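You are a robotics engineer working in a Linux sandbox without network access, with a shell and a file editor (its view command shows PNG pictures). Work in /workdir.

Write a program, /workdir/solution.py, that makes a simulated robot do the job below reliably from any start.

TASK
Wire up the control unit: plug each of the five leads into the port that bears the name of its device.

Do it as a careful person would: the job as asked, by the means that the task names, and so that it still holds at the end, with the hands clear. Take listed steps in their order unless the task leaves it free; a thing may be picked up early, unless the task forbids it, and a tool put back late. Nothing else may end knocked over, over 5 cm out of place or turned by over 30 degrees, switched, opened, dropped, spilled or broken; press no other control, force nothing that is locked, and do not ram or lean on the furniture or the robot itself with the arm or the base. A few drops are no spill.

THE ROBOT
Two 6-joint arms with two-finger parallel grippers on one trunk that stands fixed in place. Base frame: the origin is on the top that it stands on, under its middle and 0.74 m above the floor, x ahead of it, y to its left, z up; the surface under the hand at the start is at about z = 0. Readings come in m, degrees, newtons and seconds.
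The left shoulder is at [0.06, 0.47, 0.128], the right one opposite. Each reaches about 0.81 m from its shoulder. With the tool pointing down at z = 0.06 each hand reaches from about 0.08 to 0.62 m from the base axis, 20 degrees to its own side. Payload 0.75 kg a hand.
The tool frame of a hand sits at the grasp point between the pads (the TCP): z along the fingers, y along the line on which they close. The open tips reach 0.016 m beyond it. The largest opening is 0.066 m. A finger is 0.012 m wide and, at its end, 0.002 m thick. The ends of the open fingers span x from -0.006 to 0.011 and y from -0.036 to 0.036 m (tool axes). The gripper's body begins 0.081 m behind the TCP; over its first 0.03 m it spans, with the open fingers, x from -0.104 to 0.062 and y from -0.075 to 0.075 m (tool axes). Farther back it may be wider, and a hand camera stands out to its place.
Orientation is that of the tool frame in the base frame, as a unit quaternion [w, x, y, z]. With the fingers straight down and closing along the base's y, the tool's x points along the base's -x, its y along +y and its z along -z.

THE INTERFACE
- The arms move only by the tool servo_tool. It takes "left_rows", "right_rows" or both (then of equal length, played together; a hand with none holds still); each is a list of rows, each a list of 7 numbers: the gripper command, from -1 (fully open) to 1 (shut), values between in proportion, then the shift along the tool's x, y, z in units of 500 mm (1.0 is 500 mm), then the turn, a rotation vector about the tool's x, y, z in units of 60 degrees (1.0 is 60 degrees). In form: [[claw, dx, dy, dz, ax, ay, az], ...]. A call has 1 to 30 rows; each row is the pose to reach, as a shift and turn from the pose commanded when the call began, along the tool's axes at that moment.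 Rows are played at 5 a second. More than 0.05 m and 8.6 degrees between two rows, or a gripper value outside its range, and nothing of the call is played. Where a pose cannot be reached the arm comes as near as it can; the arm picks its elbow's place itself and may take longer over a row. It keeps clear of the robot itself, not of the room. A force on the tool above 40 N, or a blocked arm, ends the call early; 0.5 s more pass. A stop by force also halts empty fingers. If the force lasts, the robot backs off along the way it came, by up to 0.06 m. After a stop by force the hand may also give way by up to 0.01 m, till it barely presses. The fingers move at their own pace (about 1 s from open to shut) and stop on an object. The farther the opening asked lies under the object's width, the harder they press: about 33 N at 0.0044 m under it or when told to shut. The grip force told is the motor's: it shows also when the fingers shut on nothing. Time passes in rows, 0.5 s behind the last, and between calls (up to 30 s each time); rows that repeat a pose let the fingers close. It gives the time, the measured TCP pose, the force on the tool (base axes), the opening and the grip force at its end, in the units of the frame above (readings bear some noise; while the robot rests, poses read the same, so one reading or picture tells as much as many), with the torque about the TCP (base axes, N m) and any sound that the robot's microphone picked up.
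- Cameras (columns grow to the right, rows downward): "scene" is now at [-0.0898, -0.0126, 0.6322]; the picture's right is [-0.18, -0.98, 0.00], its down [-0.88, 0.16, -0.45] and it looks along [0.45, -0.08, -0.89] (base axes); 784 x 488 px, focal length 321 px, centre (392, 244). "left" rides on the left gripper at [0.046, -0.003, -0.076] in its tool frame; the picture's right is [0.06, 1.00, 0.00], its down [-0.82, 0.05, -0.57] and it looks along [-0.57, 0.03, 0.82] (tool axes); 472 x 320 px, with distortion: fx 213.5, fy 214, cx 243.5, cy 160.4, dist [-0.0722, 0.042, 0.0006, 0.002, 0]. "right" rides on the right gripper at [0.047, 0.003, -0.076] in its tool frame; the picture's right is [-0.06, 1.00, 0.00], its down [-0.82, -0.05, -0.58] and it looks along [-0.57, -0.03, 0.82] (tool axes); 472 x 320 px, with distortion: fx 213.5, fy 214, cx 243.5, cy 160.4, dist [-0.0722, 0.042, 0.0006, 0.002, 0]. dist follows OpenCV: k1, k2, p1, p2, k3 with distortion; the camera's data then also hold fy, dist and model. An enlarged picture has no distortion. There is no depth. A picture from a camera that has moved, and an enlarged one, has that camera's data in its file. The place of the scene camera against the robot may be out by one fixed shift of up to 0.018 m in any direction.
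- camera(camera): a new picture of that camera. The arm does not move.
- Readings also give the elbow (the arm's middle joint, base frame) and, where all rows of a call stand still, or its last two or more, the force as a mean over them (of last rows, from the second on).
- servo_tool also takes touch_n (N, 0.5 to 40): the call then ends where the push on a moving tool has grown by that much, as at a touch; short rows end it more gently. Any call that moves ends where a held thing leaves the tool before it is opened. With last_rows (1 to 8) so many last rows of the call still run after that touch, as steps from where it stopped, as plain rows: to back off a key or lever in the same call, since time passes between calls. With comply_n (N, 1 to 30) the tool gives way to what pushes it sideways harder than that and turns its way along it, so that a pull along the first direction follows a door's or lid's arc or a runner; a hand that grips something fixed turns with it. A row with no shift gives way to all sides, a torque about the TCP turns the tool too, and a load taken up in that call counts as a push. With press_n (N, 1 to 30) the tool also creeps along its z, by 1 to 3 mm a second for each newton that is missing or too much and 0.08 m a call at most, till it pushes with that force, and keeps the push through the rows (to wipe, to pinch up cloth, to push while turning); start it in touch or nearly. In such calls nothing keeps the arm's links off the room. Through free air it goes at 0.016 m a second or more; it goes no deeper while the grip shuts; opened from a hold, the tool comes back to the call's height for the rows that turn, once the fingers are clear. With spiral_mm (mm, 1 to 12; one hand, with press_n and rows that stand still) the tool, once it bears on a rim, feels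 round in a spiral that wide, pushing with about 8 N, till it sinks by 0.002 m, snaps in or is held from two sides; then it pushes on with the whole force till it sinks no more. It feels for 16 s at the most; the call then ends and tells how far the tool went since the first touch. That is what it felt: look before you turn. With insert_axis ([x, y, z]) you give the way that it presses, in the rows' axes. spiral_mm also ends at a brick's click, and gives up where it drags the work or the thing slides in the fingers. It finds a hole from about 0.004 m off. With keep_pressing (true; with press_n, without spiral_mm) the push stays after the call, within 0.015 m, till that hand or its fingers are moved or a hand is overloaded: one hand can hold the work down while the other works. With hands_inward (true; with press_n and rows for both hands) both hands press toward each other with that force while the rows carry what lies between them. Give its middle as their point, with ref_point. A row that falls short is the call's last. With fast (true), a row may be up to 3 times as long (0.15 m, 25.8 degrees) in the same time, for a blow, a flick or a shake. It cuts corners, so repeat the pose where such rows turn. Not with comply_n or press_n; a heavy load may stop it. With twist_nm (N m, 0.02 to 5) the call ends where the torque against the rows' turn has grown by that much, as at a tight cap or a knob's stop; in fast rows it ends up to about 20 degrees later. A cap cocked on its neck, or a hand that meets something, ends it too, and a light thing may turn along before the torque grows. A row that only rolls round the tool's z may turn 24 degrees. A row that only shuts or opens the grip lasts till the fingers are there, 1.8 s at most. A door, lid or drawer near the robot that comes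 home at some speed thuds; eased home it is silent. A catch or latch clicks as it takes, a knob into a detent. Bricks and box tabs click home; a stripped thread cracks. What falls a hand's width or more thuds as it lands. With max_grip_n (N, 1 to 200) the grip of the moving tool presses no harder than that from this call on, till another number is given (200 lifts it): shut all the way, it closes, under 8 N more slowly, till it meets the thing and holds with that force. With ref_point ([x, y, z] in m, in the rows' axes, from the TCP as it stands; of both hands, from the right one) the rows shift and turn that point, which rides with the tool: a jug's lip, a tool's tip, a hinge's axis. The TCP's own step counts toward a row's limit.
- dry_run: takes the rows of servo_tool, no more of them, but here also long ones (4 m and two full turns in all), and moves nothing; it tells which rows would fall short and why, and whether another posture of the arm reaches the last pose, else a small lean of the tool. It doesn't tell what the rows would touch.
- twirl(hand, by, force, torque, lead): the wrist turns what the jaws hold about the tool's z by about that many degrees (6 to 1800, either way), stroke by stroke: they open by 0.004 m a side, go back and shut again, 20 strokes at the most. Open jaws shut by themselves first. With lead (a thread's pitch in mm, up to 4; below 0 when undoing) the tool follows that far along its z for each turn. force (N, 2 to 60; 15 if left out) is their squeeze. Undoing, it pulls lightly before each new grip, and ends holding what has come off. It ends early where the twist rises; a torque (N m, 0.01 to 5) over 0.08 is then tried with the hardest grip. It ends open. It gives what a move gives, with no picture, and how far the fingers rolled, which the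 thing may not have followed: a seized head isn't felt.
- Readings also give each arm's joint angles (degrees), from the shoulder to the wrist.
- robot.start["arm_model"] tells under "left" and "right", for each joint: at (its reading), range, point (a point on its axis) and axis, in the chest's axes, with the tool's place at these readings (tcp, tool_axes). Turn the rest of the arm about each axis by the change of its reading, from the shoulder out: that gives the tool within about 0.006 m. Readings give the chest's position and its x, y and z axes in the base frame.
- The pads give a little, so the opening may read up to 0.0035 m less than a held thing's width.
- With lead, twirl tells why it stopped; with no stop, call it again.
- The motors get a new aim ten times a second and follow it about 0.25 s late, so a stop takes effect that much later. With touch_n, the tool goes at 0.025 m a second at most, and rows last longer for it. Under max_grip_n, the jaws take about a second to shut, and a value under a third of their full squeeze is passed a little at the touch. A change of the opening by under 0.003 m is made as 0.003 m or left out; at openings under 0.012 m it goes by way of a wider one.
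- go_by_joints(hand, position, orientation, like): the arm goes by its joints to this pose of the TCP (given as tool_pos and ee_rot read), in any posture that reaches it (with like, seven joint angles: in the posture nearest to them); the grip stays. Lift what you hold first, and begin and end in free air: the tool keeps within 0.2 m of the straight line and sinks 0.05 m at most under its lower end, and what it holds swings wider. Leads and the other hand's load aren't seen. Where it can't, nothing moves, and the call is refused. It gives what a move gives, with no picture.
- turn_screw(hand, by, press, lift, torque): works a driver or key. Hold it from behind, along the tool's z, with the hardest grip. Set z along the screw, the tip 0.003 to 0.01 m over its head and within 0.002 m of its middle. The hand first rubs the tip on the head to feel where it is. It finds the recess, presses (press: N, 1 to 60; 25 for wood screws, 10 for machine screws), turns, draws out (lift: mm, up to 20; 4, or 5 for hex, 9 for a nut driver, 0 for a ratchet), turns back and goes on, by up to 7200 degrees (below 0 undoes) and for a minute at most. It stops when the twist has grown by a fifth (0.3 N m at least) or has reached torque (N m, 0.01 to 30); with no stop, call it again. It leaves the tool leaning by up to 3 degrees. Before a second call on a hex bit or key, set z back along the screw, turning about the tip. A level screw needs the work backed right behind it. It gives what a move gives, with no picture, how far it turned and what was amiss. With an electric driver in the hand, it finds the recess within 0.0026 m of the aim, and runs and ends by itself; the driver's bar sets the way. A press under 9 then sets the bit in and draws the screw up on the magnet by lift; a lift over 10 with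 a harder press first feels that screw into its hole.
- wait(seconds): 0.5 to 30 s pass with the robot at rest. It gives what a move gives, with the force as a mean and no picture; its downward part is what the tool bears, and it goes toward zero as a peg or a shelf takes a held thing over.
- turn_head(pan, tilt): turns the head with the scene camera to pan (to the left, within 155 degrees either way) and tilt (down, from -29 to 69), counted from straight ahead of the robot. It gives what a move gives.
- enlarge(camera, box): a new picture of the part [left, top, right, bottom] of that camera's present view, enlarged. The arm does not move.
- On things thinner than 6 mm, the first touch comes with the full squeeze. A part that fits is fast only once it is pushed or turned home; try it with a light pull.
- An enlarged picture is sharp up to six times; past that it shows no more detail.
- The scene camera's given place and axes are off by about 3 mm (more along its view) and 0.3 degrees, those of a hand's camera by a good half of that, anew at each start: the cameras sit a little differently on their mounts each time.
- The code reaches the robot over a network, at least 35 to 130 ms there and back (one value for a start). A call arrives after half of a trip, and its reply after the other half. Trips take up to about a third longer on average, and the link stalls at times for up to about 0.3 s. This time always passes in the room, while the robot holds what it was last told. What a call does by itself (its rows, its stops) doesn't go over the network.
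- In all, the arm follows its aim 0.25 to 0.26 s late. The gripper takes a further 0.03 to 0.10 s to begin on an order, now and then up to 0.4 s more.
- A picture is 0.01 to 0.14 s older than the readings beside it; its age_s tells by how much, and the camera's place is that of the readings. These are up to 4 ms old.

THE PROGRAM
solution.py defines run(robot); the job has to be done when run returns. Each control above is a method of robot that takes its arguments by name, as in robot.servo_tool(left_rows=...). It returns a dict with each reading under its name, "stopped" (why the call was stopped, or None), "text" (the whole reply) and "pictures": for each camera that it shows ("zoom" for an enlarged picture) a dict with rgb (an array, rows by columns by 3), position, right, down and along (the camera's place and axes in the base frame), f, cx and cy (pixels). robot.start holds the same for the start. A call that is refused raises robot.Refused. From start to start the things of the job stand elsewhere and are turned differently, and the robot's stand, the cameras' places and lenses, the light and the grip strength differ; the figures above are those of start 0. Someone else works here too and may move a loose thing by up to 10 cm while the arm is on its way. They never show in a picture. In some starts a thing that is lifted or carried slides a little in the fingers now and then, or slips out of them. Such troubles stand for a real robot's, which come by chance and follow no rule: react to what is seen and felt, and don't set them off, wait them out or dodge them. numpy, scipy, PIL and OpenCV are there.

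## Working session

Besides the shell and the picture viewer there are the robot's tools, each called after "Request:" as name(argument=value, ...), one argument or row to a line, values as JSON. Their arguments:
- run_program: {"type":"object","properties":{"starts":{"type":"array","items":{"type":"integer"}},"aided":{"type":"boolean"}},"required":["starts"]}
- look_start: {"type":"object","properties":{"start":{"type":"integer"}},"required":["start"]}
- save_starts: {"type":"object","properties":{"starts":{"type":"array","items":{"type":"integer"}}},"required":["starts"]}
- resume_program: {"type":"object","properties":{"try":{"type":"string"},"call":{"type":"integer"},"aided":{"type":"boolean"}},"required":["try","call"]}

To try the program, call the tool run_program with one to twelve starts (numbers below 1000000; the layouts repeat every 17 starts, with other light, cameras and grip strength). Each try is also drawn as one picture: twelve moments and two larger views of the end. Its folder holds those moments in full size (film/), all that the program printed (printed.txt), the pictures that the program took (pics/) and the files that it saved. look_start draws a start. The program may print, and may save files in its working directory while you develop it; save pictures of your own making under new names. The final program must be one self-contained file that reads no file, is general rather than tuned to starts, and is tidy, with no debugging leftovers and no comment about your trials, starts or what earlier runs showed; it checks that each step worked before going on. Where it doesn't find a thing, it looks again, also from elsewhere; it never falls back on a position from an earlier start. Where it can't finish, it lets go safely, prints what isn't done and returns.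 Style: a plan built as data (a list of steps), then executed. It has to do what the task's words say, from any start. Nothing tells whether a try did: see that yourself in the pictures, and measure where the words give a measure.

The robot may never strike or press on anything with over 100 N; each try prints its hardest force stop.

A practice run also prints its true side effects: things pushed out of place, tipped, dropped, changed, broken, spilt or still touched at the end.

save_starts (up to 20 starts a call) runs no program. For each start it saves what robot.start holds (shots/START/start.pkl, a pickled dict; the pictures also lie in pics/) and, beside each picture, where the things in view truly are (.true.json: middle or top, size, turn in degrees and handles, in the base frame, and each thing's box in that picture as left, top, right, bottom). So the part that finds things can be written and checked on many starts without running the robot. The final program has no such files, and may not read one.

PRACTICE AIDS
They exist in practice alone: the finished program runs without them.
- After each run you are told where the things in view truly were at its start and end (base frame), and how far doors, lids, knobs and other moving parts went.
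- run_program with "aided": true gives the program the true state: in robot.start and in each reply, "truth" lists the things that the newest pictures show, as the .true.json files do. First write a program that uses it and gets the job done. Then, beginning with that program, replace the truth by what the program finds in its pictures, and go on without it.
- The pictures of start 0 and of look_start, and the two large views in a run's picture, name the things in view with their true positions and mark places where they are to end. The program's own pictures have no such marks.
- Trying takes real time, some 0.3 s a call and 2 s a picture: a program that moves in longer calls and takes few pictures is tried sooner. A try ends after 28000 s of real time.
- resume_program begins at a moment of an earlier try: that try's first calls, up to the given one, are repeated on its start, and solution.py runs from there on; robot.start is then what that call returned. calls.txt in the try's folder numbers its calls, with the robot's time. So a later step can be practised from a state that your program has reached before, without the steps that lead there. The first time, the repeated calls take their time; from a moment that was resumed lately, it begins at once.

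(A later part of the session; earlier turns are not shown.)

```bash
cd /workdir && ls && cat lib0.py
```

```text
dev.py
exp.py
lib0.py
mont.py
pics
pics.py
runs
shots
solution.py
start0
t1.py
t2.py
t3.py
t4.py
t5.py
t6.py
t7.py
top.npy
units.pkl
view
vis.py
import numpy as np, cv2, pickle
from scipy.spatial.transform import Rotation as Rot
np.set_printoptions(precision=4,suppress=True,linewidth=200)
def q2R(q): return Rot.from_quat([q[1],q[2],q[3],q[0]]).as_matrix()
def R2q(R):
    q=Rot.from_matrix(R).as_quat(); return [q[3],q[0],q[1],q[2]]
def rv(R): return Rot.from_matrix(R).as_rotvec()
def Rv(v): return Rot.from_rotvec(v).as_matrix()
def toolR(head,tilt,roll=0):
    """heading, tilt from straight down, roll about z (deg)"""
    R0=np.diag([-1.,1,-1])
    return Rv([0,0,np.radians(head)])@Rv([0,-np.radians(tilt),0])@R0@Rv([0,0,np.radians(roll)])
IDX=[0,1,3,4,5,6]
class Kin:
    def __init__(s,start,hand):
        m=start['arm_model'][hand]
        c=np.array(start['chest position']); A=np.array(start['chest axes']).T
        s.at=np.radians(m['at'])[IDX]; s.lim=np.radians(m['range'])[IDX]
        s.pt=(np.array(m['point'])[IDX])@A.T+c; s.ax=np.array(m['axis'])[IDX]@A.T
        s.ax/=np.linalg.norm(s.ax,axis=1)[:,None]
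        s.p=A@np.array(m['tcp'])+c; u,_,vt=np.linalg.svd(A@np.array(m['tool_axes']).T); s.R=u@vt
    def fk(s,q,jac=False):
        R=np.eye(3); t=np.zeros(3); P=[];W=[]
        for i in range(6):
            P.append(R@s.pt[i]+t); W.append(R@s.ax[i])
            Ri=Rv(s.ax[i]*(q[i]-s.at[i])); t=R@(s.pt[i]-Ri@s.pt[i])+t; R=R@Ri
        p=R@s.p+t; Rt=R@s.R
        if not jac: return p,Rt
        P=np.array(P);W=np.array(W)
        return p,Rt,np.vstack([np.cross(W,p-P).T,W.T]),P
    def ik(s,p,R,q0,margin=2):
        q=np.array(q0,float); lo=s.lim[:,0]+np.radians(margin); hi=s.lim[:,1]-np.radians(margin)
        for it in range(80):
            pp,RR,J,_=s.fk(q,True)
            e=np.r_[p-pp,0.2*rv(R@RR.T)]; J=J.copy(); J[3:]*=0.2
            if np.linalg.norm(e)<2e-5: return q
            d=np.linalg.solve(J.T@J+1e-5*np.eye(6),J.T@e); n=np.abs(d).max()
            q=np.clip(q+d*min(1,0.4/n),lo,hi)
        return None
class Bot:
    def __init__(s,robot):
        s.r=robot; s.last=robot.start; s.kin={h:Kin(robot.start,h) for h in('left','right')}
        s.grip={'left':-1.,'right':-1.}; s.log=[]
    def pose(s,h): return np.array(s.last[h+'_tool_pos']),q2R(s.last[h+'_ee_rot'])
    def q(s,h): return np.radians(s.last[h+'_joint angles'])[IDX]
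    def note(s,r,tag=''):
        if 'left_tool_pos' in r: s.last=r
        s.log.append((tag,{k:v for k,v in r.items() if k!='pictures'}))
        return r
    def show(s,h,tag=''):
        r=s.last
        print(tag,h,'t',r['time'],'p',r[h+'_tool_pos'],'q',r[h+'_joint angles'],'F',r[h+'_ft_force'],'w',r[h+'_grip_width'],r[h+'_finger_force'],'stop',r['stopped'],[ (k,r[k]) for k in r if 'sound' in k or 'heard' in k])
    def rows(s,h,poses):
        p0,R0=s.pose(h)
        return [[s.grip[h]]+list(R0.T@(p-p0)/0.5)+list(np.degrees(rv(R0.T@R))/60) for p,R in poses]
    def play(s,h,poses,**kw):
        p0,R0=s.pose(h)
        for i in range(0,len(poses),30):
            rows=[[s.grip[h]]+list(R0.T@(p-p0)/0.5)+list(np.degrees(rv(R0.T@R))/60) for p,R in poses[i:i+30]]
            r=s.note(s.r.servo_tool(**{h+'_rows':rows},**kw)); p0,R0=poses[i:i+30][-1]
            if r['stopped']: print('STOP',r['stopped']); break
        return r
    def line(s,h,p,R=None,step=0.03,astep=7,hold=0,**kw):
        p0,R0=s.pose(h); R=R0 if R is None else R; p=np.array(p,float)
        w=rv(R@R0.T); n=max(1,int(np.ceil(max(np.linalg.norm(p-p0)/step,np.degrees(np.linalg.norm(w))/astep))))
        P=[(p0+(p-p0)*k/n,Rv(w*k/n)@R0) for k in range(1,n+1)]
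        return s.play(h,P+[P[-1]]*hold,**kw)
    def joint(s,h,p,R,seed=None):
        k=s.kin[h]; q0=s.q(h); q1=k.ik(np.array(p,float),R,q0 if seed is None else np.radians(seed))
        assert q1 is not None
        p0,R0=s.pose(h)
        for n in range(1,200):
            P=[(p0,R0)]+[k.fk(q0+(q1-q0)*i/n) for i in range(1,n+1)]
            if all(np.linalg.norm(a[0]-b[0])<0.04 and np.linalg.norm(rv(a[1].T@b[1]))<np.radians(8) for a,b in zip(P,P[1:])): break
        return s.play(h,P[1:])
    def claw(s,h,g,n=1,**kw):
        s.grip[h]=g
        return s.note(s.r.servo_tool(**{h+'_rows':[[g,0,0,0,0,0,0]]*n},**kw))
    def scene_cam(s):
        return s.r.start['pictures']['scene']
    def zoom_at(s,P,z=6,cam=None):
        c=cam or s.scene_cam(); d=np.array(P)-c['position']
        u=c['cx']+c['f']*(d@c['right'])/(d@c['along']); v=c['cy']+c['f']*(d@c['down'])/(d@c['along'])
        w,hh=392/z,244/z
        u=np.clip(u,w,784-w); v=np.clip(v,hh,488-hh)
        return s.r.enlarge(camera='scene',box=[int(u-w),int(v-hh),int(u+w),int(v+hh)])['pictures']['zoom']
def brief(r,h):
    t=[l for l in r['text'].split('\n') if not any(l.startswith(k) for k in('left','right','chest','head','time'))]
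    print('  >',t,r['time'],r[h+'_tool_pos'],r[h+'_ee_rot'],'F',r[h+'_ft_force'],'w',r[h+'_grip_width'],[(t['name'],t['centre'],t.get('tilt')) for t in r.get('truth',[]) if t['name']=='blue plug'])
class Bot2(Bot):
    """tracks the commanded pose"""
    def __init__(s,robot):
        super().__init__(robot); s.cmd={h:s.pose(h) for h in('left','right')}
    def qc(s,h): return s.kin[h].ik(*s.cmd[h],s.q(h),0)
    def play(s,h,poses,**kw):
        for i in range(0,len(poses),30):
            p0,R0=s.cmd[h]
            rows=[[s.grip[h]]+list(R0.T@(p-p0)/0.5)+list(np.degrees(rv(R0.T@R))/60) for p,R in poses[i:i+30]]
            r=s.note(s.r.servo_tool(**{h+'_rows':rows},**kw)); s.cmd[h]=poses[i:i+30][-1]
            s.log[-1][1]['cmd']=s.cmd[h]; s.log[-1][1]['hand']=h
            if r['stopped']: print('STOP',r['stopped']); break
        return r
    def line(s,h,p,R=None,step=0.03,astep=7,hold=0,**kw):
        p0,R0=s.cmd[h]; R=R0 if R is None else R; p=np.array(p,float)
        w=rv(R@R0.T); n=max(1,int(np.ceil(max(np.linalg.norm(p-p0)/step,np.degrees(np.linalg.norm(w))/astep))))
        P=[(p0+(p-p0)*k/n,Rv(w*k/n)@R0) for k in range(1,n+1)]
        return s.play(h,P+[P[-1]]*hold,**kw)
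    def toq(s,h,q1,hold=0,**kw):
        k=s.kin[h]; q0=s.qc(h)
        for n in range(1,200):
            P=[s.cmd[h]]+[k.fk(q0+(q1-q0)*i/n) for i in range(1,n+1)]
            if all(np.linalg.norm(a[0]-b[0])<0.04 and np.linalg.norm(rv(a[1].T@b[1]))<np.radians(8) for a,b in zip(P,P[1:])): break
        return s.play(h,P[1:]+[P[-1]]*hold,**kw)
    def joint(s,h,p,R,seed=None):
        q1=s.kin[h].ik(np.array(p,float),R,s.q(h) if seed is None else np.radians(seed))
        return s.toq(h,q1)
```

```bash
cd /workdir && cat vis.py && cat exp.py
```

```text
import cv2
import numpy as np
from scipy.spatial.transform import Rotation

MM = 1e-3
UP = np.array([0.0, 0.0, 1.0])
PITCH, RING_R, UNIT_TOP = 56 * MM, 13.05 * MM, 50 * MM

def unit(v):
    return v / np.linalg.norm(v, axis=-1, keepdims=True)

def turn(vector):
    return Rotation.from_rotvec(vector).as_matrix()

def turn_of(matrix):
    return Rotation.from_matrix(matrix).as_rotvec()

def frame(axes=np.eye(3), origin=(0, 0, 0)):
    pose = np.eye(4)
    pose[:3, :3], pose[:3, 3] = axes, origin
    return pose

def apply(pose, points):
    return np.asarray(points) @ pose[:3, :3].T + pose[:3, 3]

inv = np.linalg.inv

def nudge(step, pivot):
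    """The motion made of a shift step[:3] and a turn step[3:] about the pivot."""
    axes = turn(step[3:])
    return frame(axes, pivot - axes @ pivot + step[:3])

class View:
    def __init__(self, picture):
        self.rgb = np.asarray(picture["rgb"], np.float32)
        self.log = np.log(self.rgb + 12)
        self.grey = np.log(self.rgb.mean(2) + 12)
        u, _, vt = np.linalg.svd(np.column_stack([picture[k] for k in ("right", "down", "along")]))
        self.pose = frame(u @ vt, picture["position"])
        self.f = float(picture["f"])
        self.centre = np.array([picture["cx"], picture["cy"]]) - 0.5
        self.size = np.array(self.grey.shape[::-1])
        self.dist = picture.get('dist')

    def pixels(self, points):
        xy = points[..., :2] / np.maximum(points[..., 2:], 1e-3)
        if self.dist is not None:
            k1,k2,p1,p2,k3=self.dist; x,y=xy[...,0],xy[...,1]; r=x*x+y*y; g=1+k1*r+k2*r*r
            xy=np.stack([x*g+2*p1*x*y+p2*(r+2*x*x), y*g+p1*(r+2*y*y)+2*p2*x*y],-1)
        return self.centre + self.f * xy

    def inside(self, pixels, margin=2):
        return np.all((pixels >= margin) & (pixels <= self.size - 1 - margin), axis=-1)

def sample(image, pixels):
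    """Bilinear samples of an image at an array of pixels of any shape."""
    flat = np.clip(pixels, -1e4, 1e4).astype(np.float32).reshape(-1, 2)
    count = len(flat)
    flat = np.pad(flat, ((0, -count % 1024), (0, 0))).reshape(-1, 1024, 2)
    values = cv2.remap(image, flat, None, cv2.INTER_LINEAR, borderMode=cv2.BORDER_REPLICATE)
    return values.reshape((-1,) + image.shape[2:])[:count].reshape(pixels.shape[:-1] + image.shape[2:])

def port_centre(k):
    return np.array([0.0, (k - 2) * PITCH, 0.0])

def panel_edges():
    """Points on the outlines of the rings and arrows, with normals from dark to light."""
    angle = np.linspace(0, 2 * np.pi, 48, endpoint=False)
    normals = [np.column_stack([np.cos(angle), np.sin(angle), 0 * angle])]
    points = [RING_R * normals[0]]
    arrow = np.array([[19.9, 0, 0], [28.1, -5.3, 0], [28.1, 5.3, 0]]) * MM
    for a, b in zip(arrow, np.roll(arrow, -1, 0)):
        points.append(a + np.outer([0.3, 0.5, 0.7], b - a))
        normals.append(np.tile(unit(np.cross(b - a, UP)), (3, 1)))
    points, normals = np.vstack(points), np.vstack(normals)
    return np.vstack([points + port_centre(k) for k in range(5)]), np.tile(normals, (5, 1))

EDGE_POINTS, EDGE_NORMALS = panel_edges()

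def edge_profiles(image, pixels, normals, reach):
    """Slope of the image across each edge, at half-pixel steps within +-reach."""
    offsets = np.arange(-reach - 1, reach + 1.01, 0.5)
    tangents = normals[:, ::-1] * [1, -1]
    line = pixels[:, None] + offsets[:, None] * normals[:, None]
    values = sum(sample(image, line + t * tangents[:, None]) for t in (-1, 0, 1)) / 3
    return offsets[2:-2], (values[:, 4:] + values[:, 3:-1] - values[:, 1:-3] - values[:, :-4]) / 2

def peaks(offsets, strength, reach):
    rows = np.arange(len(strength))
    best = np.argmax(strength * np.exp(-0.5 * (offsets / reach) ** 2), 1)
    inner = np.clip(best, 1, len(offsets) - 2)
    a, b, c = (strength[rows, inner + k] for k in (-1, 0, 1))
    shift = np.clip(0.5 * (a - c) / np.minimum(a - 2 * b + c, -1e-6), -1, 1)
    return offsets[inner] + 0.5 * shift, np.where(best == inner, b, 0)

def image_normals(view, points, tangents, outward):
    pixels = view.pixels(points)
    along = unit(view.pixels(points + 1e-4 * tangents) - pixels + 1e-9)
    normals = along[:, ::-1] * [1, -1]
    side = np.sum(normals * (view.pixels(points + 1e-4 * outward) - pixels), 1)
    return pixels, normals * np.where(side < 0, -1, 1)[:, None]

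def robust_step(jacobian, residual, weight, scale, prior_step, prior_sigma):
    step = np.zeros(jacobian.shape[1])
    for widen in (4, 2, 1.4, 1, 1):
        error = (residual - jacobian @ step) / (scale * widen)
        w = weight / (1 + error ** 2) ** 2 / scale ** 2
        hessian = jacobian.T @ (w[:, None] * jacobian) + np.diag(prior_sigma ** -2.0)
        step = np.linalg.solve(hessian, jacobian.T @ (w * residual) + prior_step / prior_sigma ** 2)
    return step, hessian

def fit_panel(views, panel, pivot, sigma, reaches=(3, 2, 1, 0.5, 0.5)):
    """Refine the panel's pose in the camera's frame; reaches are in mm."""
    state = np.zeros(6)
    for reach_mm in reaches:
        pose = nudge(state, pivot) @ panel
        points, outward = apply(pose, EDGE_POINTS), EDGE_NORMALS @ pose[:3, :3].T
        parts, seen, found = [], np.zeros(len(points), bool), np.zeros(len(points), bool)
        for view in views:
            pixels, normals = image_normals(view, points, np.cross(pose[:3, 2], outward), outward)
            keep = view.inside(pixels, 3)
            if not keep.any():
                continue
            reach = max(2.0, np.ceil(reach_mm * MM * view.f / np.median(np.linalg.norm(points[keep], axis=1))))
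            offset, strength = peaks(*edge_profiles(view.grey, pixels[keep], normals[keep], reach), reach)
            jacobian = np.column_stack([
                np.sum((view.pixels(apply(nudge(1e-5 * e, pivot), points[keep])) - pixels[keep]) * normals[keep], 1) / 1e-5
                for e in np.eye(6)])
            weight = np.clip((strength - 0.08) / 0.15, 0, 1)
            parts.append((jacobian, offset, weight, np.full(len(offset), max(0.4, reach / 5))))
            seen |= keep
            found[keep] |= (weight > 0.3) & (abs(offset) < max(1.0, 0.25 * MM * view.f / np.median(points[keep, 2])))
        if not parts:
            return panel, np.zeros(5)
        step, hess = robust_step(*(np.concatenate(p) for p in zip(*parts)), -state, sigma)
        state += step
    return nudge(state, pivot) @ panel, found.reshape(5, -1).mean(1)

def search_panel(view, panel, pivot, sigma, count=6000, keep=4):
    """The poses near the expected one in which rings and arrows best fit the picture."""
    rng = np.random.default_rng(0)
    angle = np.linspace(0, 2 * np.pi, 10, endpoint=False)
    spokes = np.column_stack([np.cos(angle), np.sin(angle), 0 * angle])
    dark = np.vstack([9.5 * MM * spokes, [[25.3 * MM, 0, 0]] * 2])
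    light = np.vstack([17 * MM * spokes, [[25.3 * MM, 9 * MM, 0], [25.3 * MM, -9 * MM, 0]]])
    pairs = apply(panel, np.stack([np.vstack([p + port_centre(k) for k in range(5)]) for p in (dark, light)])) - pivot
    image = cv2.GaussianBlur(view.grey, (0, 0), 1.0)

    def score(steps):
        moved = np.einsum("nij,abj->nabi", turn(steps[:, 3:]), pairs) + (pivot + steps[:, :3])[:, None, None]
        pixels = view.pixels(moved)
        values = sample(image, pixels)
        contrast = np.clip(values[:, 1] - values[:, 0], -0.4, 0.4) * view.inside(pixels).all(1)
        return contrast.sum(1) - 0.15 * np.sum((steps / sigma) ** 2, 1)

    steps = rng.normal(size=(count, 6)) * sigma
    seeds = steps[np.argsort(-score(steps))[:40]]
    for spread in (0.4, 0.25, 0.15, 0.1, 0.05):
        steps = seeds[:, None] + rng.normal(size=(len(seeds), 60, 6)) * sigma * spread
        steps[:, 0] = seeds
        scores = score(steps.reshape(-1, 6)).reshape(len(seeds), -1)
        seeds = steps[np.arange(len(seeds)), scores.argmax(1)]
    return [nudge(seeds[i], pivot) @ panel for i in np.argsort(-scores.max(1))[:keep]]

# The plug's outline: distance from the tip, radius (mm).
PLUG_SIDES = [((2.2, 4.4), (10.0, 4.4), 8), ((14.5, 9.3), (39.0, 9.3), 14), ((41.0, 8.95), (45.0, 7.35), 3), ((47.5, 4.7), (55.0, 3.65), 5)]
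PLUG_ARCS = [(0.0, 3.0), (13.0, 9.4), (46.0, 7.0), (56.0, 3.5)]

def plug_outline(tip, axis):
    """Edge points of a plug as seen from the origin; axis runs from the lead to the tip."""
    facing = unit(-tip + axis * (tip @ axis))
    side = np.cross(axis, facing)
    distance = -tip @ facing
    camera_at = tip @ axis
    points, tangents, outward, groups = [], [], [], []
    for (s0, r0), (s1, r1), count in PLUG_SIDES:
        s, r = np.linspace(s0, s1, count)[:, None] * MM, np.linspace(r0, r1, count)[:, None] * MM
        for sign in (-1, 1):
            radial = facing * r / distance + sign * side * np.sqrt(1 - (r / distance) ** 2)
            points.append(tip - s * axis + r * radial)
            tangents.append(unit(-(s1 - s0) * axis + (r1 - r0) * radial))
            outward.append(radial)
    for s, r in PLUG_ARCS:
        angle = np.linspace(-0.6, 0.6, 7)[:, None] * (0.75 if s == 13 or s==46 else 1)
        if s == 46 and camera_at > s * MM:
            r = 4.9
        if s == 56 and camera_at > s * MM:
            r = 2.3
        radial = np.cos(angle) * facing + np.sin(angle) * side
        points.append(tip - s * MM * axis + r * MM * radial)
        tangents.append(np.cross(axis, radial))
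        outward.append(np.tile(axis if s < 20 else -axis, (7, 1)))
    groups = np.concatenate([np.full(len(p), i) for i, p in enumerate(points)])
    return np.vstack(points), np.vstack(tangents), np.vstack(outward), groups

def fit_plug(views, tip, axis, sigma, reaches=(2, 1.2, 0.7, 0.4, 0.4), debug=None):
    """Refine a plug's tip and axis in the camera's frame.
    sigma: along, sideways, depth, swing, tilt."""
    facing = unit(-tip + axis * (tip @ axis))
    side = np.cross(axis, facing)
    middle = tip - 0.026 * axis

    def placed(x):
        a = unit(axis + x[3] * side + x[4] * facing)
        return middle + x[0] * axis + x[1] * side + x[2] * facing + 0.026 * a, a

    state = np.zeros(5)
    for reach_mm in reaches:
        points, tangents, outward, groups = plug_outline(*placed(state))
        shifted = [plug_outline(*placed(state + 1e-5 * e))[0] for e in np.eye(5)]
        parts, found, seen = [], np.zeros(len(points), bool), np.zeros(len(points), bool)
        for view in views:
            pixels, normals = image_normals(view, points, tangents, outward)
            keep = view.inside(pixels, 3)
            if not keep.any():
                continue
            per_mm = MM * view.f / np.linalg.norm(middle)
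            reach = max(2.0, np.ceil(reach_mm * per_mm))
            offsets, slope = edge_profiles(view.log, pixels[keep], normals[keep], reach)
            grey = slope.mean(2)
            strength = np.sqrt(grey ** 2 + 3 * np.var(slope, 2))
            strength = strength / (strength + 0.3)
            for g in np.unique(groups[keep]):
                rows = groups[keep] == g
                strength[rows] = 0.5 * strength[rows] + 0.5 * strength[rows].mean(0)
            offset, level = peaks(offsets, strength, reach)
            jacobian = np.column_stack([np.sum((view.pixels(p[keep]) - pixels[keep]) * normals[keep], 1) / 1e-5 for p in shifted])
            weight = np.clip((level - 0.1) / 0.25, 0, 1)
            parts.append((jacobian, offset, weight, np.full(len(offset), max(0.6, reach / 3))))
            seen |= keep
            found[keep] |= (weight > 0.3) & (abs(offset) < max(1.0, 0.35 * per_mm))
            if debug is not None: debug[id(view)]=(pixels[keep],normals[keep],offset,weight,groups[keep])
        if not parts:
            return tip, axis, 0.0
        step, _ = robust_step(*(np.concatenate(p) for p in zip(*parts)), -state, sigma)
        state += step
    return (*placed(state), found[seen].mean())
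SIG=np.r_[[0.008]*3,[0.05]*3]; PIV=np.array([0,-0.005,0.088])
class Eye:
    def __init__(s,b,h,U,k):
        s.b,s.h,s.U,s.k=b,h,U,k; s.D=np.eye(4); s.tip=None; s.first=True
    def look(s,plug=False,zoom=False,tag=''):
        b,h=s.b,s.h
        r=b.r.enlarge(camera=h,box=[30,0,442,279]); vs=[View(r['pictures']['zoom'])]
        if zoom: vs.append(View(b.r.enlarge(camera=h,box=[186,45,304,125])['pictures']['zoom']))
        vw=vs[0]; P0=inv(s.D@vw.pose)@s.U
        if s.first:
            P0,q=max([fit_panel([vw],P,PIV,SIG) for P in search_panel(vw,P0,PIV,SIG)],key=lambda r:r[1].sum()); s.first=False
        P,q=fit_panel(vs,P0,PIV,SIG); s.D=s.U@inv(P)@inv(vw.pose); s.cam=s.U@inv(P)
        if s.tip is None: s.tip,s.ax=np.array([0.0036,-0.0379,0.0946]),unit(np.array([0.066,-0.9947,0.0788]))
        t,a,g=fit_plug(vs,s.tip,s.ax,np.array([.005,.005,.003,.1,.1]))
        if plug: s.tip,s.ax=t,a
        s.err=apply(inv(P),s.tip)-port_centre(s.k); s.dirn=inv(P)[:3,:3]@s.ax
        tr=[(x['centre'],x['tilt']) for x in r['truth'] if x['name']=='blue plug']
        print(tag,'tip',(s.err*1000).round(2),'dir',np.degrees(s.dirn[:2]).round(1),'incam',(t*1000).round(1),np.degrees(a[[0,2]]).round(1),'q',q[s.k].round(2),'F',b.last[h+'_ft_force'],'cmd-p',((b.cmd[h][0]-b.pose(h)[0])*1000).round(1),tr,[l for l in b.last['text'].split('\n') if not l.startswith(('left','right','chest','head','time'))])
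    def move(s,goal,level=True,**kw):
        """command change that takes the tip to goal (port frame)"""
        b,h=s.b,s.h
        tipw=apply(s.cam,s.tip); a=s.cam[:3,:3]@s.ax
        M=nudge(np.r_[s.U[:3,:3]@(goal-s.err),np.cross(a,-UP)*level],tipw)
        C=inv(s.D)@M@s.D@frame(b.pose(h)[1],b.pose(h)[0])
        k=b.kin[h]; q0=k.ik(*b.pose(h),b.q(h),0); q1=k.ik(C[:3,3],C[:3,:3],q0,0)
        return b.toq(h,b.qc(h)+q1-q0,**kw)
def run(robot):
    b=Bot2(robot); h='left'
    b.line('right',[0.3,-0.3,0.25])
    yaw=18; th=38; C=np.array([0.256,0.104,0.0095]); d=np.array([np.cos(np.radians(yaw)),np.sin(np.radians(yaw)),0])
    R=toolR(yaw,th,180); G=C-0.002*d+[0,0,0.0056]
    b.grip[h]=-0.2
    b.joint(h,G+[0,0,0.10],R,seed=[81,26,109,-54,61,-54])
    b.line(h,G+[0,0,0.02],R)
    b.line(h,G+[0,0,-0.007],R,step=0.01);b.show(h)
    b.claw(h,1)
    b.line(h,G+[0,0,0.12],R); b.show(h)
    port=np.array([0.4263,0.0808,0.048])
    R2=toolR(5,90-th,0)
    b.joint(h,port+[-0.05,0,0.10],R2,seed=[59,24,98,-56,47,95]); b.show(h)
    b.line(h,port+[-0.005,0,0.05],R2)
    U=frame(turn([0,0,np.radians(12.2)]),[0.438,0.026,0.05]); e=Eye(b,h,U,3)
    e.look(True,True)
    for z in(12,8,5,3,3):
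        e.move(np.array([0,0,z*MM]),level=z>5); e.look(z==12,z==12,'z%d'%z)
    KP=np.array([250,260,260,62,145,9.5]); k=b.kin[h]
    p,R=b.cmd[h]; b.line(h,p-[0,0,0.003]); e.look(False,False,'down')
    free=b.qc(h)-k.ik(*b.pose(h),b.q(h),0); print(np.degrees(free)); F=4; z=e.err[2]
    for i in range(16):
        tipw=apply(e.cam,e.tip); a=e.cam[:3,:3]@e.ax
        M=nudge(np.r_[U[:3,:3]@(-e.err*[1,1,0]),np.cross(a,-UP)*0],tipw)
        C=inv(e.D)@M@e.D@frame(b.pose(h)[1],b.pose(h)[0])
        q1=k.ik(C[:3,3],C[:3,:3],b.q(h),0); p,R,J,_=k.fk(q1,True)
        f=inv(e.D)[:3,:3]@(-F*UP); W=np.r_[f,np.cross(apply(inv(e.D),tipw)-p,f)]
        b.toq(h,q1+free+J.T@W/KP); e.look(False,i%3==2,'F%d'%F)
        if z-e.err[2]<0.0012: F+=3
        z=e.err[2]
        if F>34: break
    b.toq(h,k.ik(*b.pose(h),b.q(h),0)+free); e.look(False,True,'relax')
    b.toq(h,q1-J.T@W/KP*5/F); e.look(False,True,'pull')
    b.toq(h,q1+free); e.look(False,False,'relax')
    brief(b.claw(h,-0.05),h)
    robot.enlarge(camera=h,box=[186,45,304,125])
    p,R=b.pose(h)
    brief(b.line(h,p-0.06*R[:,2],R,step=0.015),h)
    robot.camera(camera=h)
    b.zoom_at(p,2)
    brief(b.line(h,p-0.1*R[:,2]+[-0.05,0.0,0.0],R),h)
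    b.zoom_at(p,2)
    brief(b.line(h,p-0.1*R[:,2]+[-0.05,0.2,0.1],R),h)
    b.zoom_at(p,2)
    pickle.dump(b.log,open('log.pkl','wb'))
```

```bash
cd /workdir && cat dev.py pics.py mont.py t6.py && ls runs/009_start0 runs/009_start0/pics && cat runs/009_start0/printed.txt | tail -60
```

```text
import json, cv2, numpy as np, glob, pickle
from lib0 import *
def loadpic(f):
    c=json.load(open(f.replace('.png','.json')))
    for k in('position','right','down','along','dist'):
        if k in c: c[k]=np.array(c[k],float)
    c['rgb']=cv2.imread(f)[:,:,::-1].copy(); return c
def proj(c,P):
    d=np.asarray(P,float)-c['position']; z=d@c['along']; x=d@c['right']/z; y=d@c['down']/z
    if 'dist' in c:
        k1,k2,p1,p2,k3=c['dist']; r=x*x+y*y; g=1+k1*r+k2*r*r+k3*r**3
        x,y=x*g+2*p1*x*y+p2*(r+2*x*x), y*g+p1*(r+2*y*y)+2*p2*x*y
    return np.stack([c['cx']+c['f']*x,c['cy']+c.get('fy',c['f'])*y],-1)
def rect(c,o,a,b,ra,rb,res):
    A,B=np.meshgrid(np.arange(ra[0],ra[1],res),np.arange(rb[0],rb[1],res))
    uv=proj(c,o+A[...,None]*a+B[...,None]*b).astype(np.float32)-0.5
    return cv2.remap(c['rgb'],uv[...,0],uv[...,1],cv2.INTER_CUBIC)
def grid(im,ra,rb,res,step=0.01):
    im=np.ascontiguousarray(im); o=im.copy()
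    for a in np.arange(np.ceil(ra[0]/step)*step,ra[1],step):
        x=int(round((a-ra[0])/res)); cv2.line(o,(x,0),(x,im.shape[0]),(0,255,255),1); cv2.putText(im,'%d'%round(a*1000),(x+1,10),0,0.33,(255,255,0))
    for a in np.arange(np.ceil(rb[0]/step)*step,rb[1],step):
        x=int(round((a-rb[0])/res)); cv2.line(o,(0,x),(im.shape[1],x),(0,255,255),1); cv2.putText(im,'%d'%round(a*1000),(0,x-1),0,0.33,(255,255,0))
    return cv2.addWeighted(im,0.75,o,0.25,0)
def save(f,im): cv2.imwrite(f,im[:,:,::-1] if im.ndim==3 else im)
def draw(view,panel=None,plug=None,k=2):
    import vis
    im=cv2.resize((255*(view.rgb/255.)**0.75).astype(np.uint8),None,fx=k,fy=k,interpolation=cv2.INTER_CUBIC)
    if panel is not None:
        for p in view.pixels(vis.apply(panel,vis.EDGE_POINTS)):
            if np.abs(p).max()<5000: cv2.circle(im,tuple(((p+.5)*k*16-8).astype(int)),14,(0,255,0),-1,cv2.LINE_AA,4)
    if plug is not None:
        for p in view.pixels(vis.plug_outline(*plug)[0]):
            if np.abs(p).max()<5000: cv2.circle(im,tuple(((p+.5)*k*16-8).astype(int)),16,(255,0,255),-1,cv2.LINE_AA,4)
    return np.ascontiguousarray(im[:,:,::-1])
import glob,cv2,sys
from mont import mont
d=sys.argv[1]; lo=int(sys.argv[2]) if len(sys.argv)>2 else 1; hi=int(sys.argv[3]) if len(sys.argv)>3 else 10**6
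a=[];b=[]
for f in sorted(glob.glob(d+'/pics/*.png')):
    n=f.split('/')[-1]
    if not lo<=int(n.split('_')[0])<=hi: continue
    im=cv2.imread(f); cv2.putText(im,n,(5,15),0,0.5,(0,255,0)); (a if im.shape[1]<500 else b).append(im)
if a: mont(a,3,'/workdir/view/a.png')
if b: mont(b,2,'/workdir/view/b.png')
print(len(a),len(b))
import sys, cv2, numpy as np
def mont(ims, cols, out, scale=1):
    h=max(i.shape[0] for i in ims); w=max(i.shape[1] for i in ims)
    rows=(len(ims)+cols-1)//cols
    M=np.zeros((rows*h,cols*w,3),np.uint8)
    for k,i in enumerate(ims):
        if i.ndim==2: i=cv2.cvtColor(i,cv2.COLOR_GRAY2BGR)
        M[k//cols*h:k//cols*h+i.shape[0],k%cols*w:k%cols*w+i.shape[1]]=i
    if scale!=1: M=cv2.resize(M,None,fx=scale,fy=scale,interpolation=cv2.INTER_CUBIC if scale>1 else cv2.INTER_AREA)
    cv2.imwrite(out,M)
if __name__=='__main__':
    out=sys.argv[1]; cols=int(sys.argv[2]); scale=float(sys.argv[3])
    mont([cv2.imread(f) for f in sys.argv[4:]],cols,out,scale)
from dev import *
from mont import mont
from scipy.optimize import least_squares
from scipy import ndimage as ndi
def coarse(c):
    res=0.002; ra=(0.2,0.8); rb=(-0.45,0.45)
    g=np.log(rect(c,np.array([0,0,0.05]),np.array([1.,0,0]),np.array([0,1.,0]),ra,rb,res).astype(np.float32).mean(2)+8)
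    r=np.hypot(*np.mgrid[-11:12,-11:12])*res
    i=((r>0.006)&(r<0.0115)).astype(np.float32); o=((r>0.015)&(r<0.019)).astype(np.float32)
    m=lambda k,g=g:cv2.filter2D(g,-1,k/k.sum())
    resp=m(o)-m(i)-1.0*np.sqrt(np.maximum(m(o,g*g)-m(o)**2,0))
    best=(-9,)
    for a in np.radians(np.arange(-45,46,1.5)):
        for sp in(0.0545,0.056,0.0575):
            s=sum(ndi.shift(resp,(-k*sp*np.cos(a)/res,k*sp*np.sin(a)/res),order=0,cval=-1) for k in range(-2,3))/5
            j=np.unravel_index(s.argmax(),s.shape)
            if s[j]>best[0]: best=(s[j],ra[0]+j[1]*res,rb[0]+j[0]*res,a,sp)
    return best
acc=[];out={}
for s in range(17,29):
    d=f'runs/007_start{s}'; b=coarse(loadpic(sorted(glob.glob(d+'/pics/*scene.png'))[-1])); c=loadpic(sorted(glob.glob(d+'/pics/*zoom.png'))[0])
    o=np.array([b[1],b[2],0.05]); a=b[3]; sp=0.056
    for it in range(3):
        ev=np.array([np.cos(a),np.sin(a),0]); eu=np.array([-np.sin(a),np.cos(a),0]); C=[];Rr=[]
        for k in range(-2,3):
            res=0.0001; im=rect(c,o+k*sp*eu,eu,ev,(-0.0175,0.01751),(-0.0175,0.01751),res).astype(float).mean(2)
            m=im<(np.median(im[:20])+im[175,70:100].mean())/2; l,n=ndi.label(ndi.binary_fill_holes(m)); m=l==l[175,175]
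            yy,xx=np.nonzero(m); C.append(o+k*sp*eu+(xx.mean()*res-0.0175)*eu+(yy.mean()*res-0.0175)*ev); Rr.append((xx.std()*2*res,yy.std()*2*res))
        C=np.array(C); o=C.mean(0); dd=np.arange(-2,3)@(C-o)/10; sp=np.linalg.norm(dd); a=np.arctan2(-dd[0],dd[1])
    T=pickle.load(open(d+'/truth.pkl','rb'))
    print(s,np.round(b,3),'sp %.2f'%(sp*1000),'r',np.mean(Rr,0)*56/sp,'yaw',np.degrees(a-T['a']).round(2),(o-T['o'])[:2]*1000)
    k=sp/0.056; ra=(-0.17,0.17); rb=(-0.05,0.08)
    acc.append(rect(c,o,eu*k,ev*k,ra,rb,0.0002).astype(float)); out[s]=(o,a,sp)
pickle.dump(out,open('units.pkl','wb'))
im=np.mean(acc,0); np.save('top.npy',im)
save('view/a.png',grid(im.astype(np.uint8),ra,rb,0.0002))
runs/009_start0:
calls.txt
film
film.png
log.pkl
pics
printed.txt
solution.py

runs/009_start0/pics:
000_left.json
000_left.png
000_right.json
000_right.png
000_scene.json
000_scene.png
012_zoom.json
012_zoom.png
013_zoom.json
013_zoom.png
015_zoom.json
015_zoom.png
016_zoom.json
016_zoom.png
018_zoom.json
018_zoom.png
020_zoom.json
020_zoom.png
022_zoom.json
022_zoom.png
024_zoom.json
024_zoom.png
027_zoom.json
027_zoom.png
029_zoom.json
029_zoom.png
031_zoom.json
031_zoom.png
033_zoom.json
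033_zoom.png
034_zoom.json
034_zoom.png
036_zoom.json
036_zoom.png
038_zoom.json
038_zoom.png
041_zoom.json
041_zoom.png
042_zoom.json
042_zoom.png
044_zoom.json
044_zoom.png
046_zoom.json
046_zoom.png
048_zoom.json
048_zoom.png
049_zoom.json
049_zoom.png
051_zoom.json
051_zoom.png
053_zoom.json
053_zoom.png
056_zoom.json
056_zoom.png
057_zoom.json
057_zoom.png
059_zoom.json
059_zoom.png
061_zoom.json
061_zoom.png
063_zoom.json
063_zoom.png
064_zoom.json
064_zoom.png
066_zoom.json
066_zoom.png
068_zoom.json
068_zoom.png
069_zoom.json
069_zoom.png
072_zoom.json
072_zoom.png
073_zoom.json
073_zoom.png
075_zoom.json
075_zoom.png
077_zoom.json
077_zoom.png
079_left.json
079_left.png
080_zoom.json
080_zoom.png
083_zoom.json
083_zoom.png
085_zoom.json
085_zoom.png
 left t 9.3 p [0.2544, 0.1008, 0.015] q [79.2, 26.5, 0.0, 104.7, -43.7, 62.1, -56.4] F [-1.0, -0.7, 4.3] w 0.0403 0.3 stop None []
 left t 12.1 p [0.2516, 0.1043, 0.1277] q [79.5, 15.5, 0.0, 97.4, -38.8, 77.5, -70.3] F [0.9, -0.6, -3.2] w 0.0175 32.9 stop None []
 left t 17.1 p [0.3736, 0.0844, 0.1485] q [68.5, 19.2, 0.0, 94.1, -57.1, 63.5, 99.4] F [-2.0, 4.1, 0.2] w 0.0163 32.4 stop None []
 tip [-4.96  3.08 15.31] dir [-0.7 -2.3] incam [  3.  -38.3  94.8] [2.3 3.1] q 0.95 F [-2.6, 3.4, -0.4] cmd-p [ 3.1 -3.2  0.1] [([0.423, 0.085, 0.094], 4)] []
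z12 tip [-0.66 -2.73 11.69] dir [ 0.2 -0.9] incam [  3.  -38.3  94.8] [2.4 3.3] q 0.91 F [-2.2, 4.3, 0.6] cmd-p [ 3.3 -0.5 -0. ] [([0.428, 0.079, 0.09], 3)] []
z8 tip [ 0.59 -0.78  9.82] dir [0.2 0.2] incam [  3.  -38.2  94.5] [2.4 2.1] q 0.86 F [-1.3, 3.6, 0.3] cmd-p [ 2.4  0.  -1.5] [([0.429, 0.081, 0.088], 2)] []
z5 tip [ 1.18 -0.77  9.19] dir [ 0.5 -0.2] incam [  3.  -38.2  94.7] [2.4 2.5] q 0.86 F [0.4, -0.4, 1.4] cmd-p [ 1.3  0.8 -5.8] [([0.429, 0.081, 0.087], 2)] []
z3 tip [1.05 0.27 2.63] dir [ 0.5 -0.2] incam [  3.  -38.2  94.2] [2.4 1.7] q 0.75 F [-0.5, -0.8, 1.2] cmd-p [ 0.3  0.5 -5.3] [([0.429, 0.082, 0.081], 2)] []
z3 tip [1.04 0.31 2.35] dir [ 0.5 -0.1] incam [  3.  -38.2  94.3] [2.4 1.8] q 0.75 F [-0.5, -0.3, 0.7] cmd-p [-0.7 -0.1 -4.5] [([0.429, 0.082, 0.081], 2)] []
down tip [0.69 0.58 0.07] dir [ 0.5 -0.2] incam [  3.  -38.3  92.7] [ 2.3 -0.4] q 0.75 F [0.4, 0.3, 1.9] cmd-p [-0.3 -0.2 -5.3] [([0.428, 0.082, 0.078], 2)] []
[ 0.0685  0.5834  0.1843 -0.4711 -0.2088 -0.065 ]
F4 tip [-0.02  0.19 -2.53] dir [ 0.6 -0.1] incam [  3.  -37.9  97.8] [2.4 8.6] q 0.75 F [-0.1, 1.2, 5.0] cmd-p [-1.7  1.5 -9.3] [([0.428, 0.082, 0.076], 2)] []
F4 tip [ 0.02  0.06 -2.72] dir [0.6 0. ] incam [  3.1 -37.8  98.3] [2.6 9.3] q 0.74 F [0.0, 1.0, 7.1] cmd-p [ -2.    1.7 -11.8] [([0.428, 0.082, 0.076], 2)] []
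F7 tip [ 0.24 -0.17 -6.06] dir [ 0.3 -0. ] incam [  3.2 -38.   97.2] [2.7 7.7] q 0.81 F [1.6, -2.0, 6.4] cmd-p [ -3.6   3.2 -13.6] [([0.428, 0.081, 0.072], 2)] []
F7 tip [ 0.21 -0.24 -7.13] dir [0.4 0.1] incam [  3.  -38.3  92.6] [ 2.4 -0.1] q 0.7 F [0.6, 0.6, 9.9] cmd-p [ -3.7   3.3 -15.9] [([0.428, 0.081, 0.071], 2)] []
F10 tip [ 0.27 -0.25 -8.8 ] dir [0.5 0.4] incam [  3.1 -38.3  92.2] [ 2.5 -0.7] q 0.63 F [0.1, -1.4, 11.9] cmd-p [ -4.8   5.2 -20.3] [([0.428, 0.081, 0.069], 2)] []
F10 tip [  0.18  -0.18 -11.41] dir [0.3 0.5] incam [  3.  -38.1  93.4] [ 2.4 -0.4] q 0.63 F [1.3, -1.1, 12.4] cmd-p [ -4.7   4.8 -19.1] [([0.428, 0.081, 0.067], 2)] ['heard: snap']
F10 tip [  0.14  -0.24 -11.94] dir [0.4 0.5] incam [  3.1 -38.1  93.6] [ 2.5 -0.2] q 0.61 F [-1.7, 0.1, 15.4] cmd-p [ -4.9   5.1 -21.3] [([0.428, 0.081, 0.066], 2)] []
F13 tip [  0.16  -0.24 -11.96] dir [0.6 0.5] incam [  3.1 -38.1  93.4] [ 2.6 -0.4] q 0.61 F [-0.3, 1.0, 17.3] cmd-p [ -6.1   6.6 -26.6] [([0.428, 0.081, 0.066], 2)] []
F16 tip [  0.2   -0.22 -11.98] dir [0.6 0.5] incam [  3.1 -38.1  93.4] [ 2.5 -0.3] q 0.63 F [-0.9, 1.8, 19.8] cmd-p [ -7.6   8.2 -31.4] [([0.428, 0.081, 0.066], 2)] []
F19 tip [  0.17  -0.3  -12.02] dir [0.8 0.4] incam [  3.2 -38.1  93.2] [ 2.7 -0.6] q 0.61 F [-0.5, -1.7, 25.3] cmd-p [ -9.    9.8 -36.3] [([0.428, 0.081, 0.066], 2)] []
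F22 tip [  0.17  -0.3  -12.03] dir [0.8 0.4] incam [  3.2 -38.1  93.6] [ 2.8 -0.1] q 0.61 F [1.5, -1.0, 25.4] cmd-p [-10.4  11.6 -41. ] [([0.428, 0.081, 0.066], 2)] []
F25 tip [ -0.28  -0.15 -12.69] dir [0.7 0.1] incam [  3.1 -37.7  94.4] [2.4 1.8] q 0.63 F [0.6, -1.0, 27.2] cmd-p [-11.2  12.9 -45. ] [([0.427, 0.081, 0.066], 0)] []
F28 tip [ -0.33  -0.23 -12.76] dir [0.9 0. ] incam [  3.  -37.5  94.6] [2.4 2. ] q 0.63 F [2.8, -3.7, 30.8] cmd-p [-12.8  15.  -50.3] [([0.427, 0.081, 0.066], 0)] []
F31 tip [ -0.4   -0.21 -13.39] dir [0.8 0. ] incam [  3.8 -37.7  89.2] [ 3.5 -0.1] q 0.65 F [1.3, -3.6, 31.5] cmd-p [-14.5  17.  -54.3] [([0.427, 0.081, 0.066], 0)] []
F34 tip [ -0.59  -0.19 -15.28] dir [ 0.5 -0. ] incam [  2.7 -37.   94. ] [2.  2.6] q 0.56 F [2.4, -2.6, 33.3] cmd-p [-15.5  19.  -57.7] [([0.427, 0.081, 0.066], 0)] []
F34 tip [ -0.65  -0.22 -15.28] dir [0.6 0. ] incam [  2.7 -37.2  94.2] [1.8 1.8] q 0.54 F [2.5, -2.7, 35.1] cmd-p [-15.6  19.1 -59.5] [([0.427, 0.081, 0.066], 0)] []
relax tip [ -0.57  -0.21 -15.28] dir [ 0.7 -0. ] incam [  2.8 -36.8  94.1] [2.1 3.5] q 0.56 F [-3.2, 2.4, 6.3] cmd-p [-0.1  0.1 -5.4] [([0.427, 0.081, 0.066], 0)] []
pull tip [ -0.57  -0.21 -15.28] dir [0.7 0. ] incam [  2.7 -36.8  94. ] [2.1 3.3] q 0.56 F [-3.3, 2.2, 0.9] cmd-p [ 2.7 -1.5  7.6] [([0.427, 0.081, 0.066], 0)] []
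relax tip [ -0.6   -0.23 -15.27] dir [0.7 0.1] incam [  2.6 -37.6  94.6] [1.5 0.7] q 0.56 F [-3.3, 4.3, 5.4] cmd-p [ 0.3  0.5 -5.4] [([0.427, 0.081, 0.066], 0)] []
  > [] 42.5 [0.4234, 0.0796, 0.0673] [0.441, -0.027, 0.896, 0.037] F [-1.7, 0.9, 3.4] w 0.0338 [('blue plug', [0.427, 0.081, 0.066], 0)]
  > [] 44.3 [0.3896, 0.0868, 0.091] [0.437, -0.043, 0.897, 0.055] F [6.4, -3.3, -4.7] w 0.0342 [('blue plug', [0.426, 0.08, 0.066], 3)]
  > [] 45.6 [0.3324, 0.0936, 0.1181] [0.442, -0.068, 0.892, 0.068] F [14.1, -0.6, -5.8] w 0.0338 [('blue plug', [0.426, 0.081, 0.066], 3)]
  > [] 47.8 [0.2923, 0.2679, 0.2278] [0.442, -0.029, 0.896, 0.032] F [0.3, -3.4, 0.6] w 0.0346 [('blue plug', [0.427, 0.081, 0.067], 2)]
```

```bash
cd /workdir && python3 mont.py view/a.png 2 1 runs/009_start0/pics/077_zoom.png runs/009_start0/pics/079_left.png runs/009_start0/pics/080_zoom.png runs/009_start0/pics/083_zoom.png runs/009_start0/pics/085_zoom.png runs/009_start0/pics/012_zoom.png; ls runs/009_start0/film
```

```text
00_0s.png
01_7s.png
02_12s.png
03_12s.png
04_18s.png
05_24s.png
06_29s.png
07_35s.png
08_40s.png
09_40s.png
10_46s.png
11_48s.png
```

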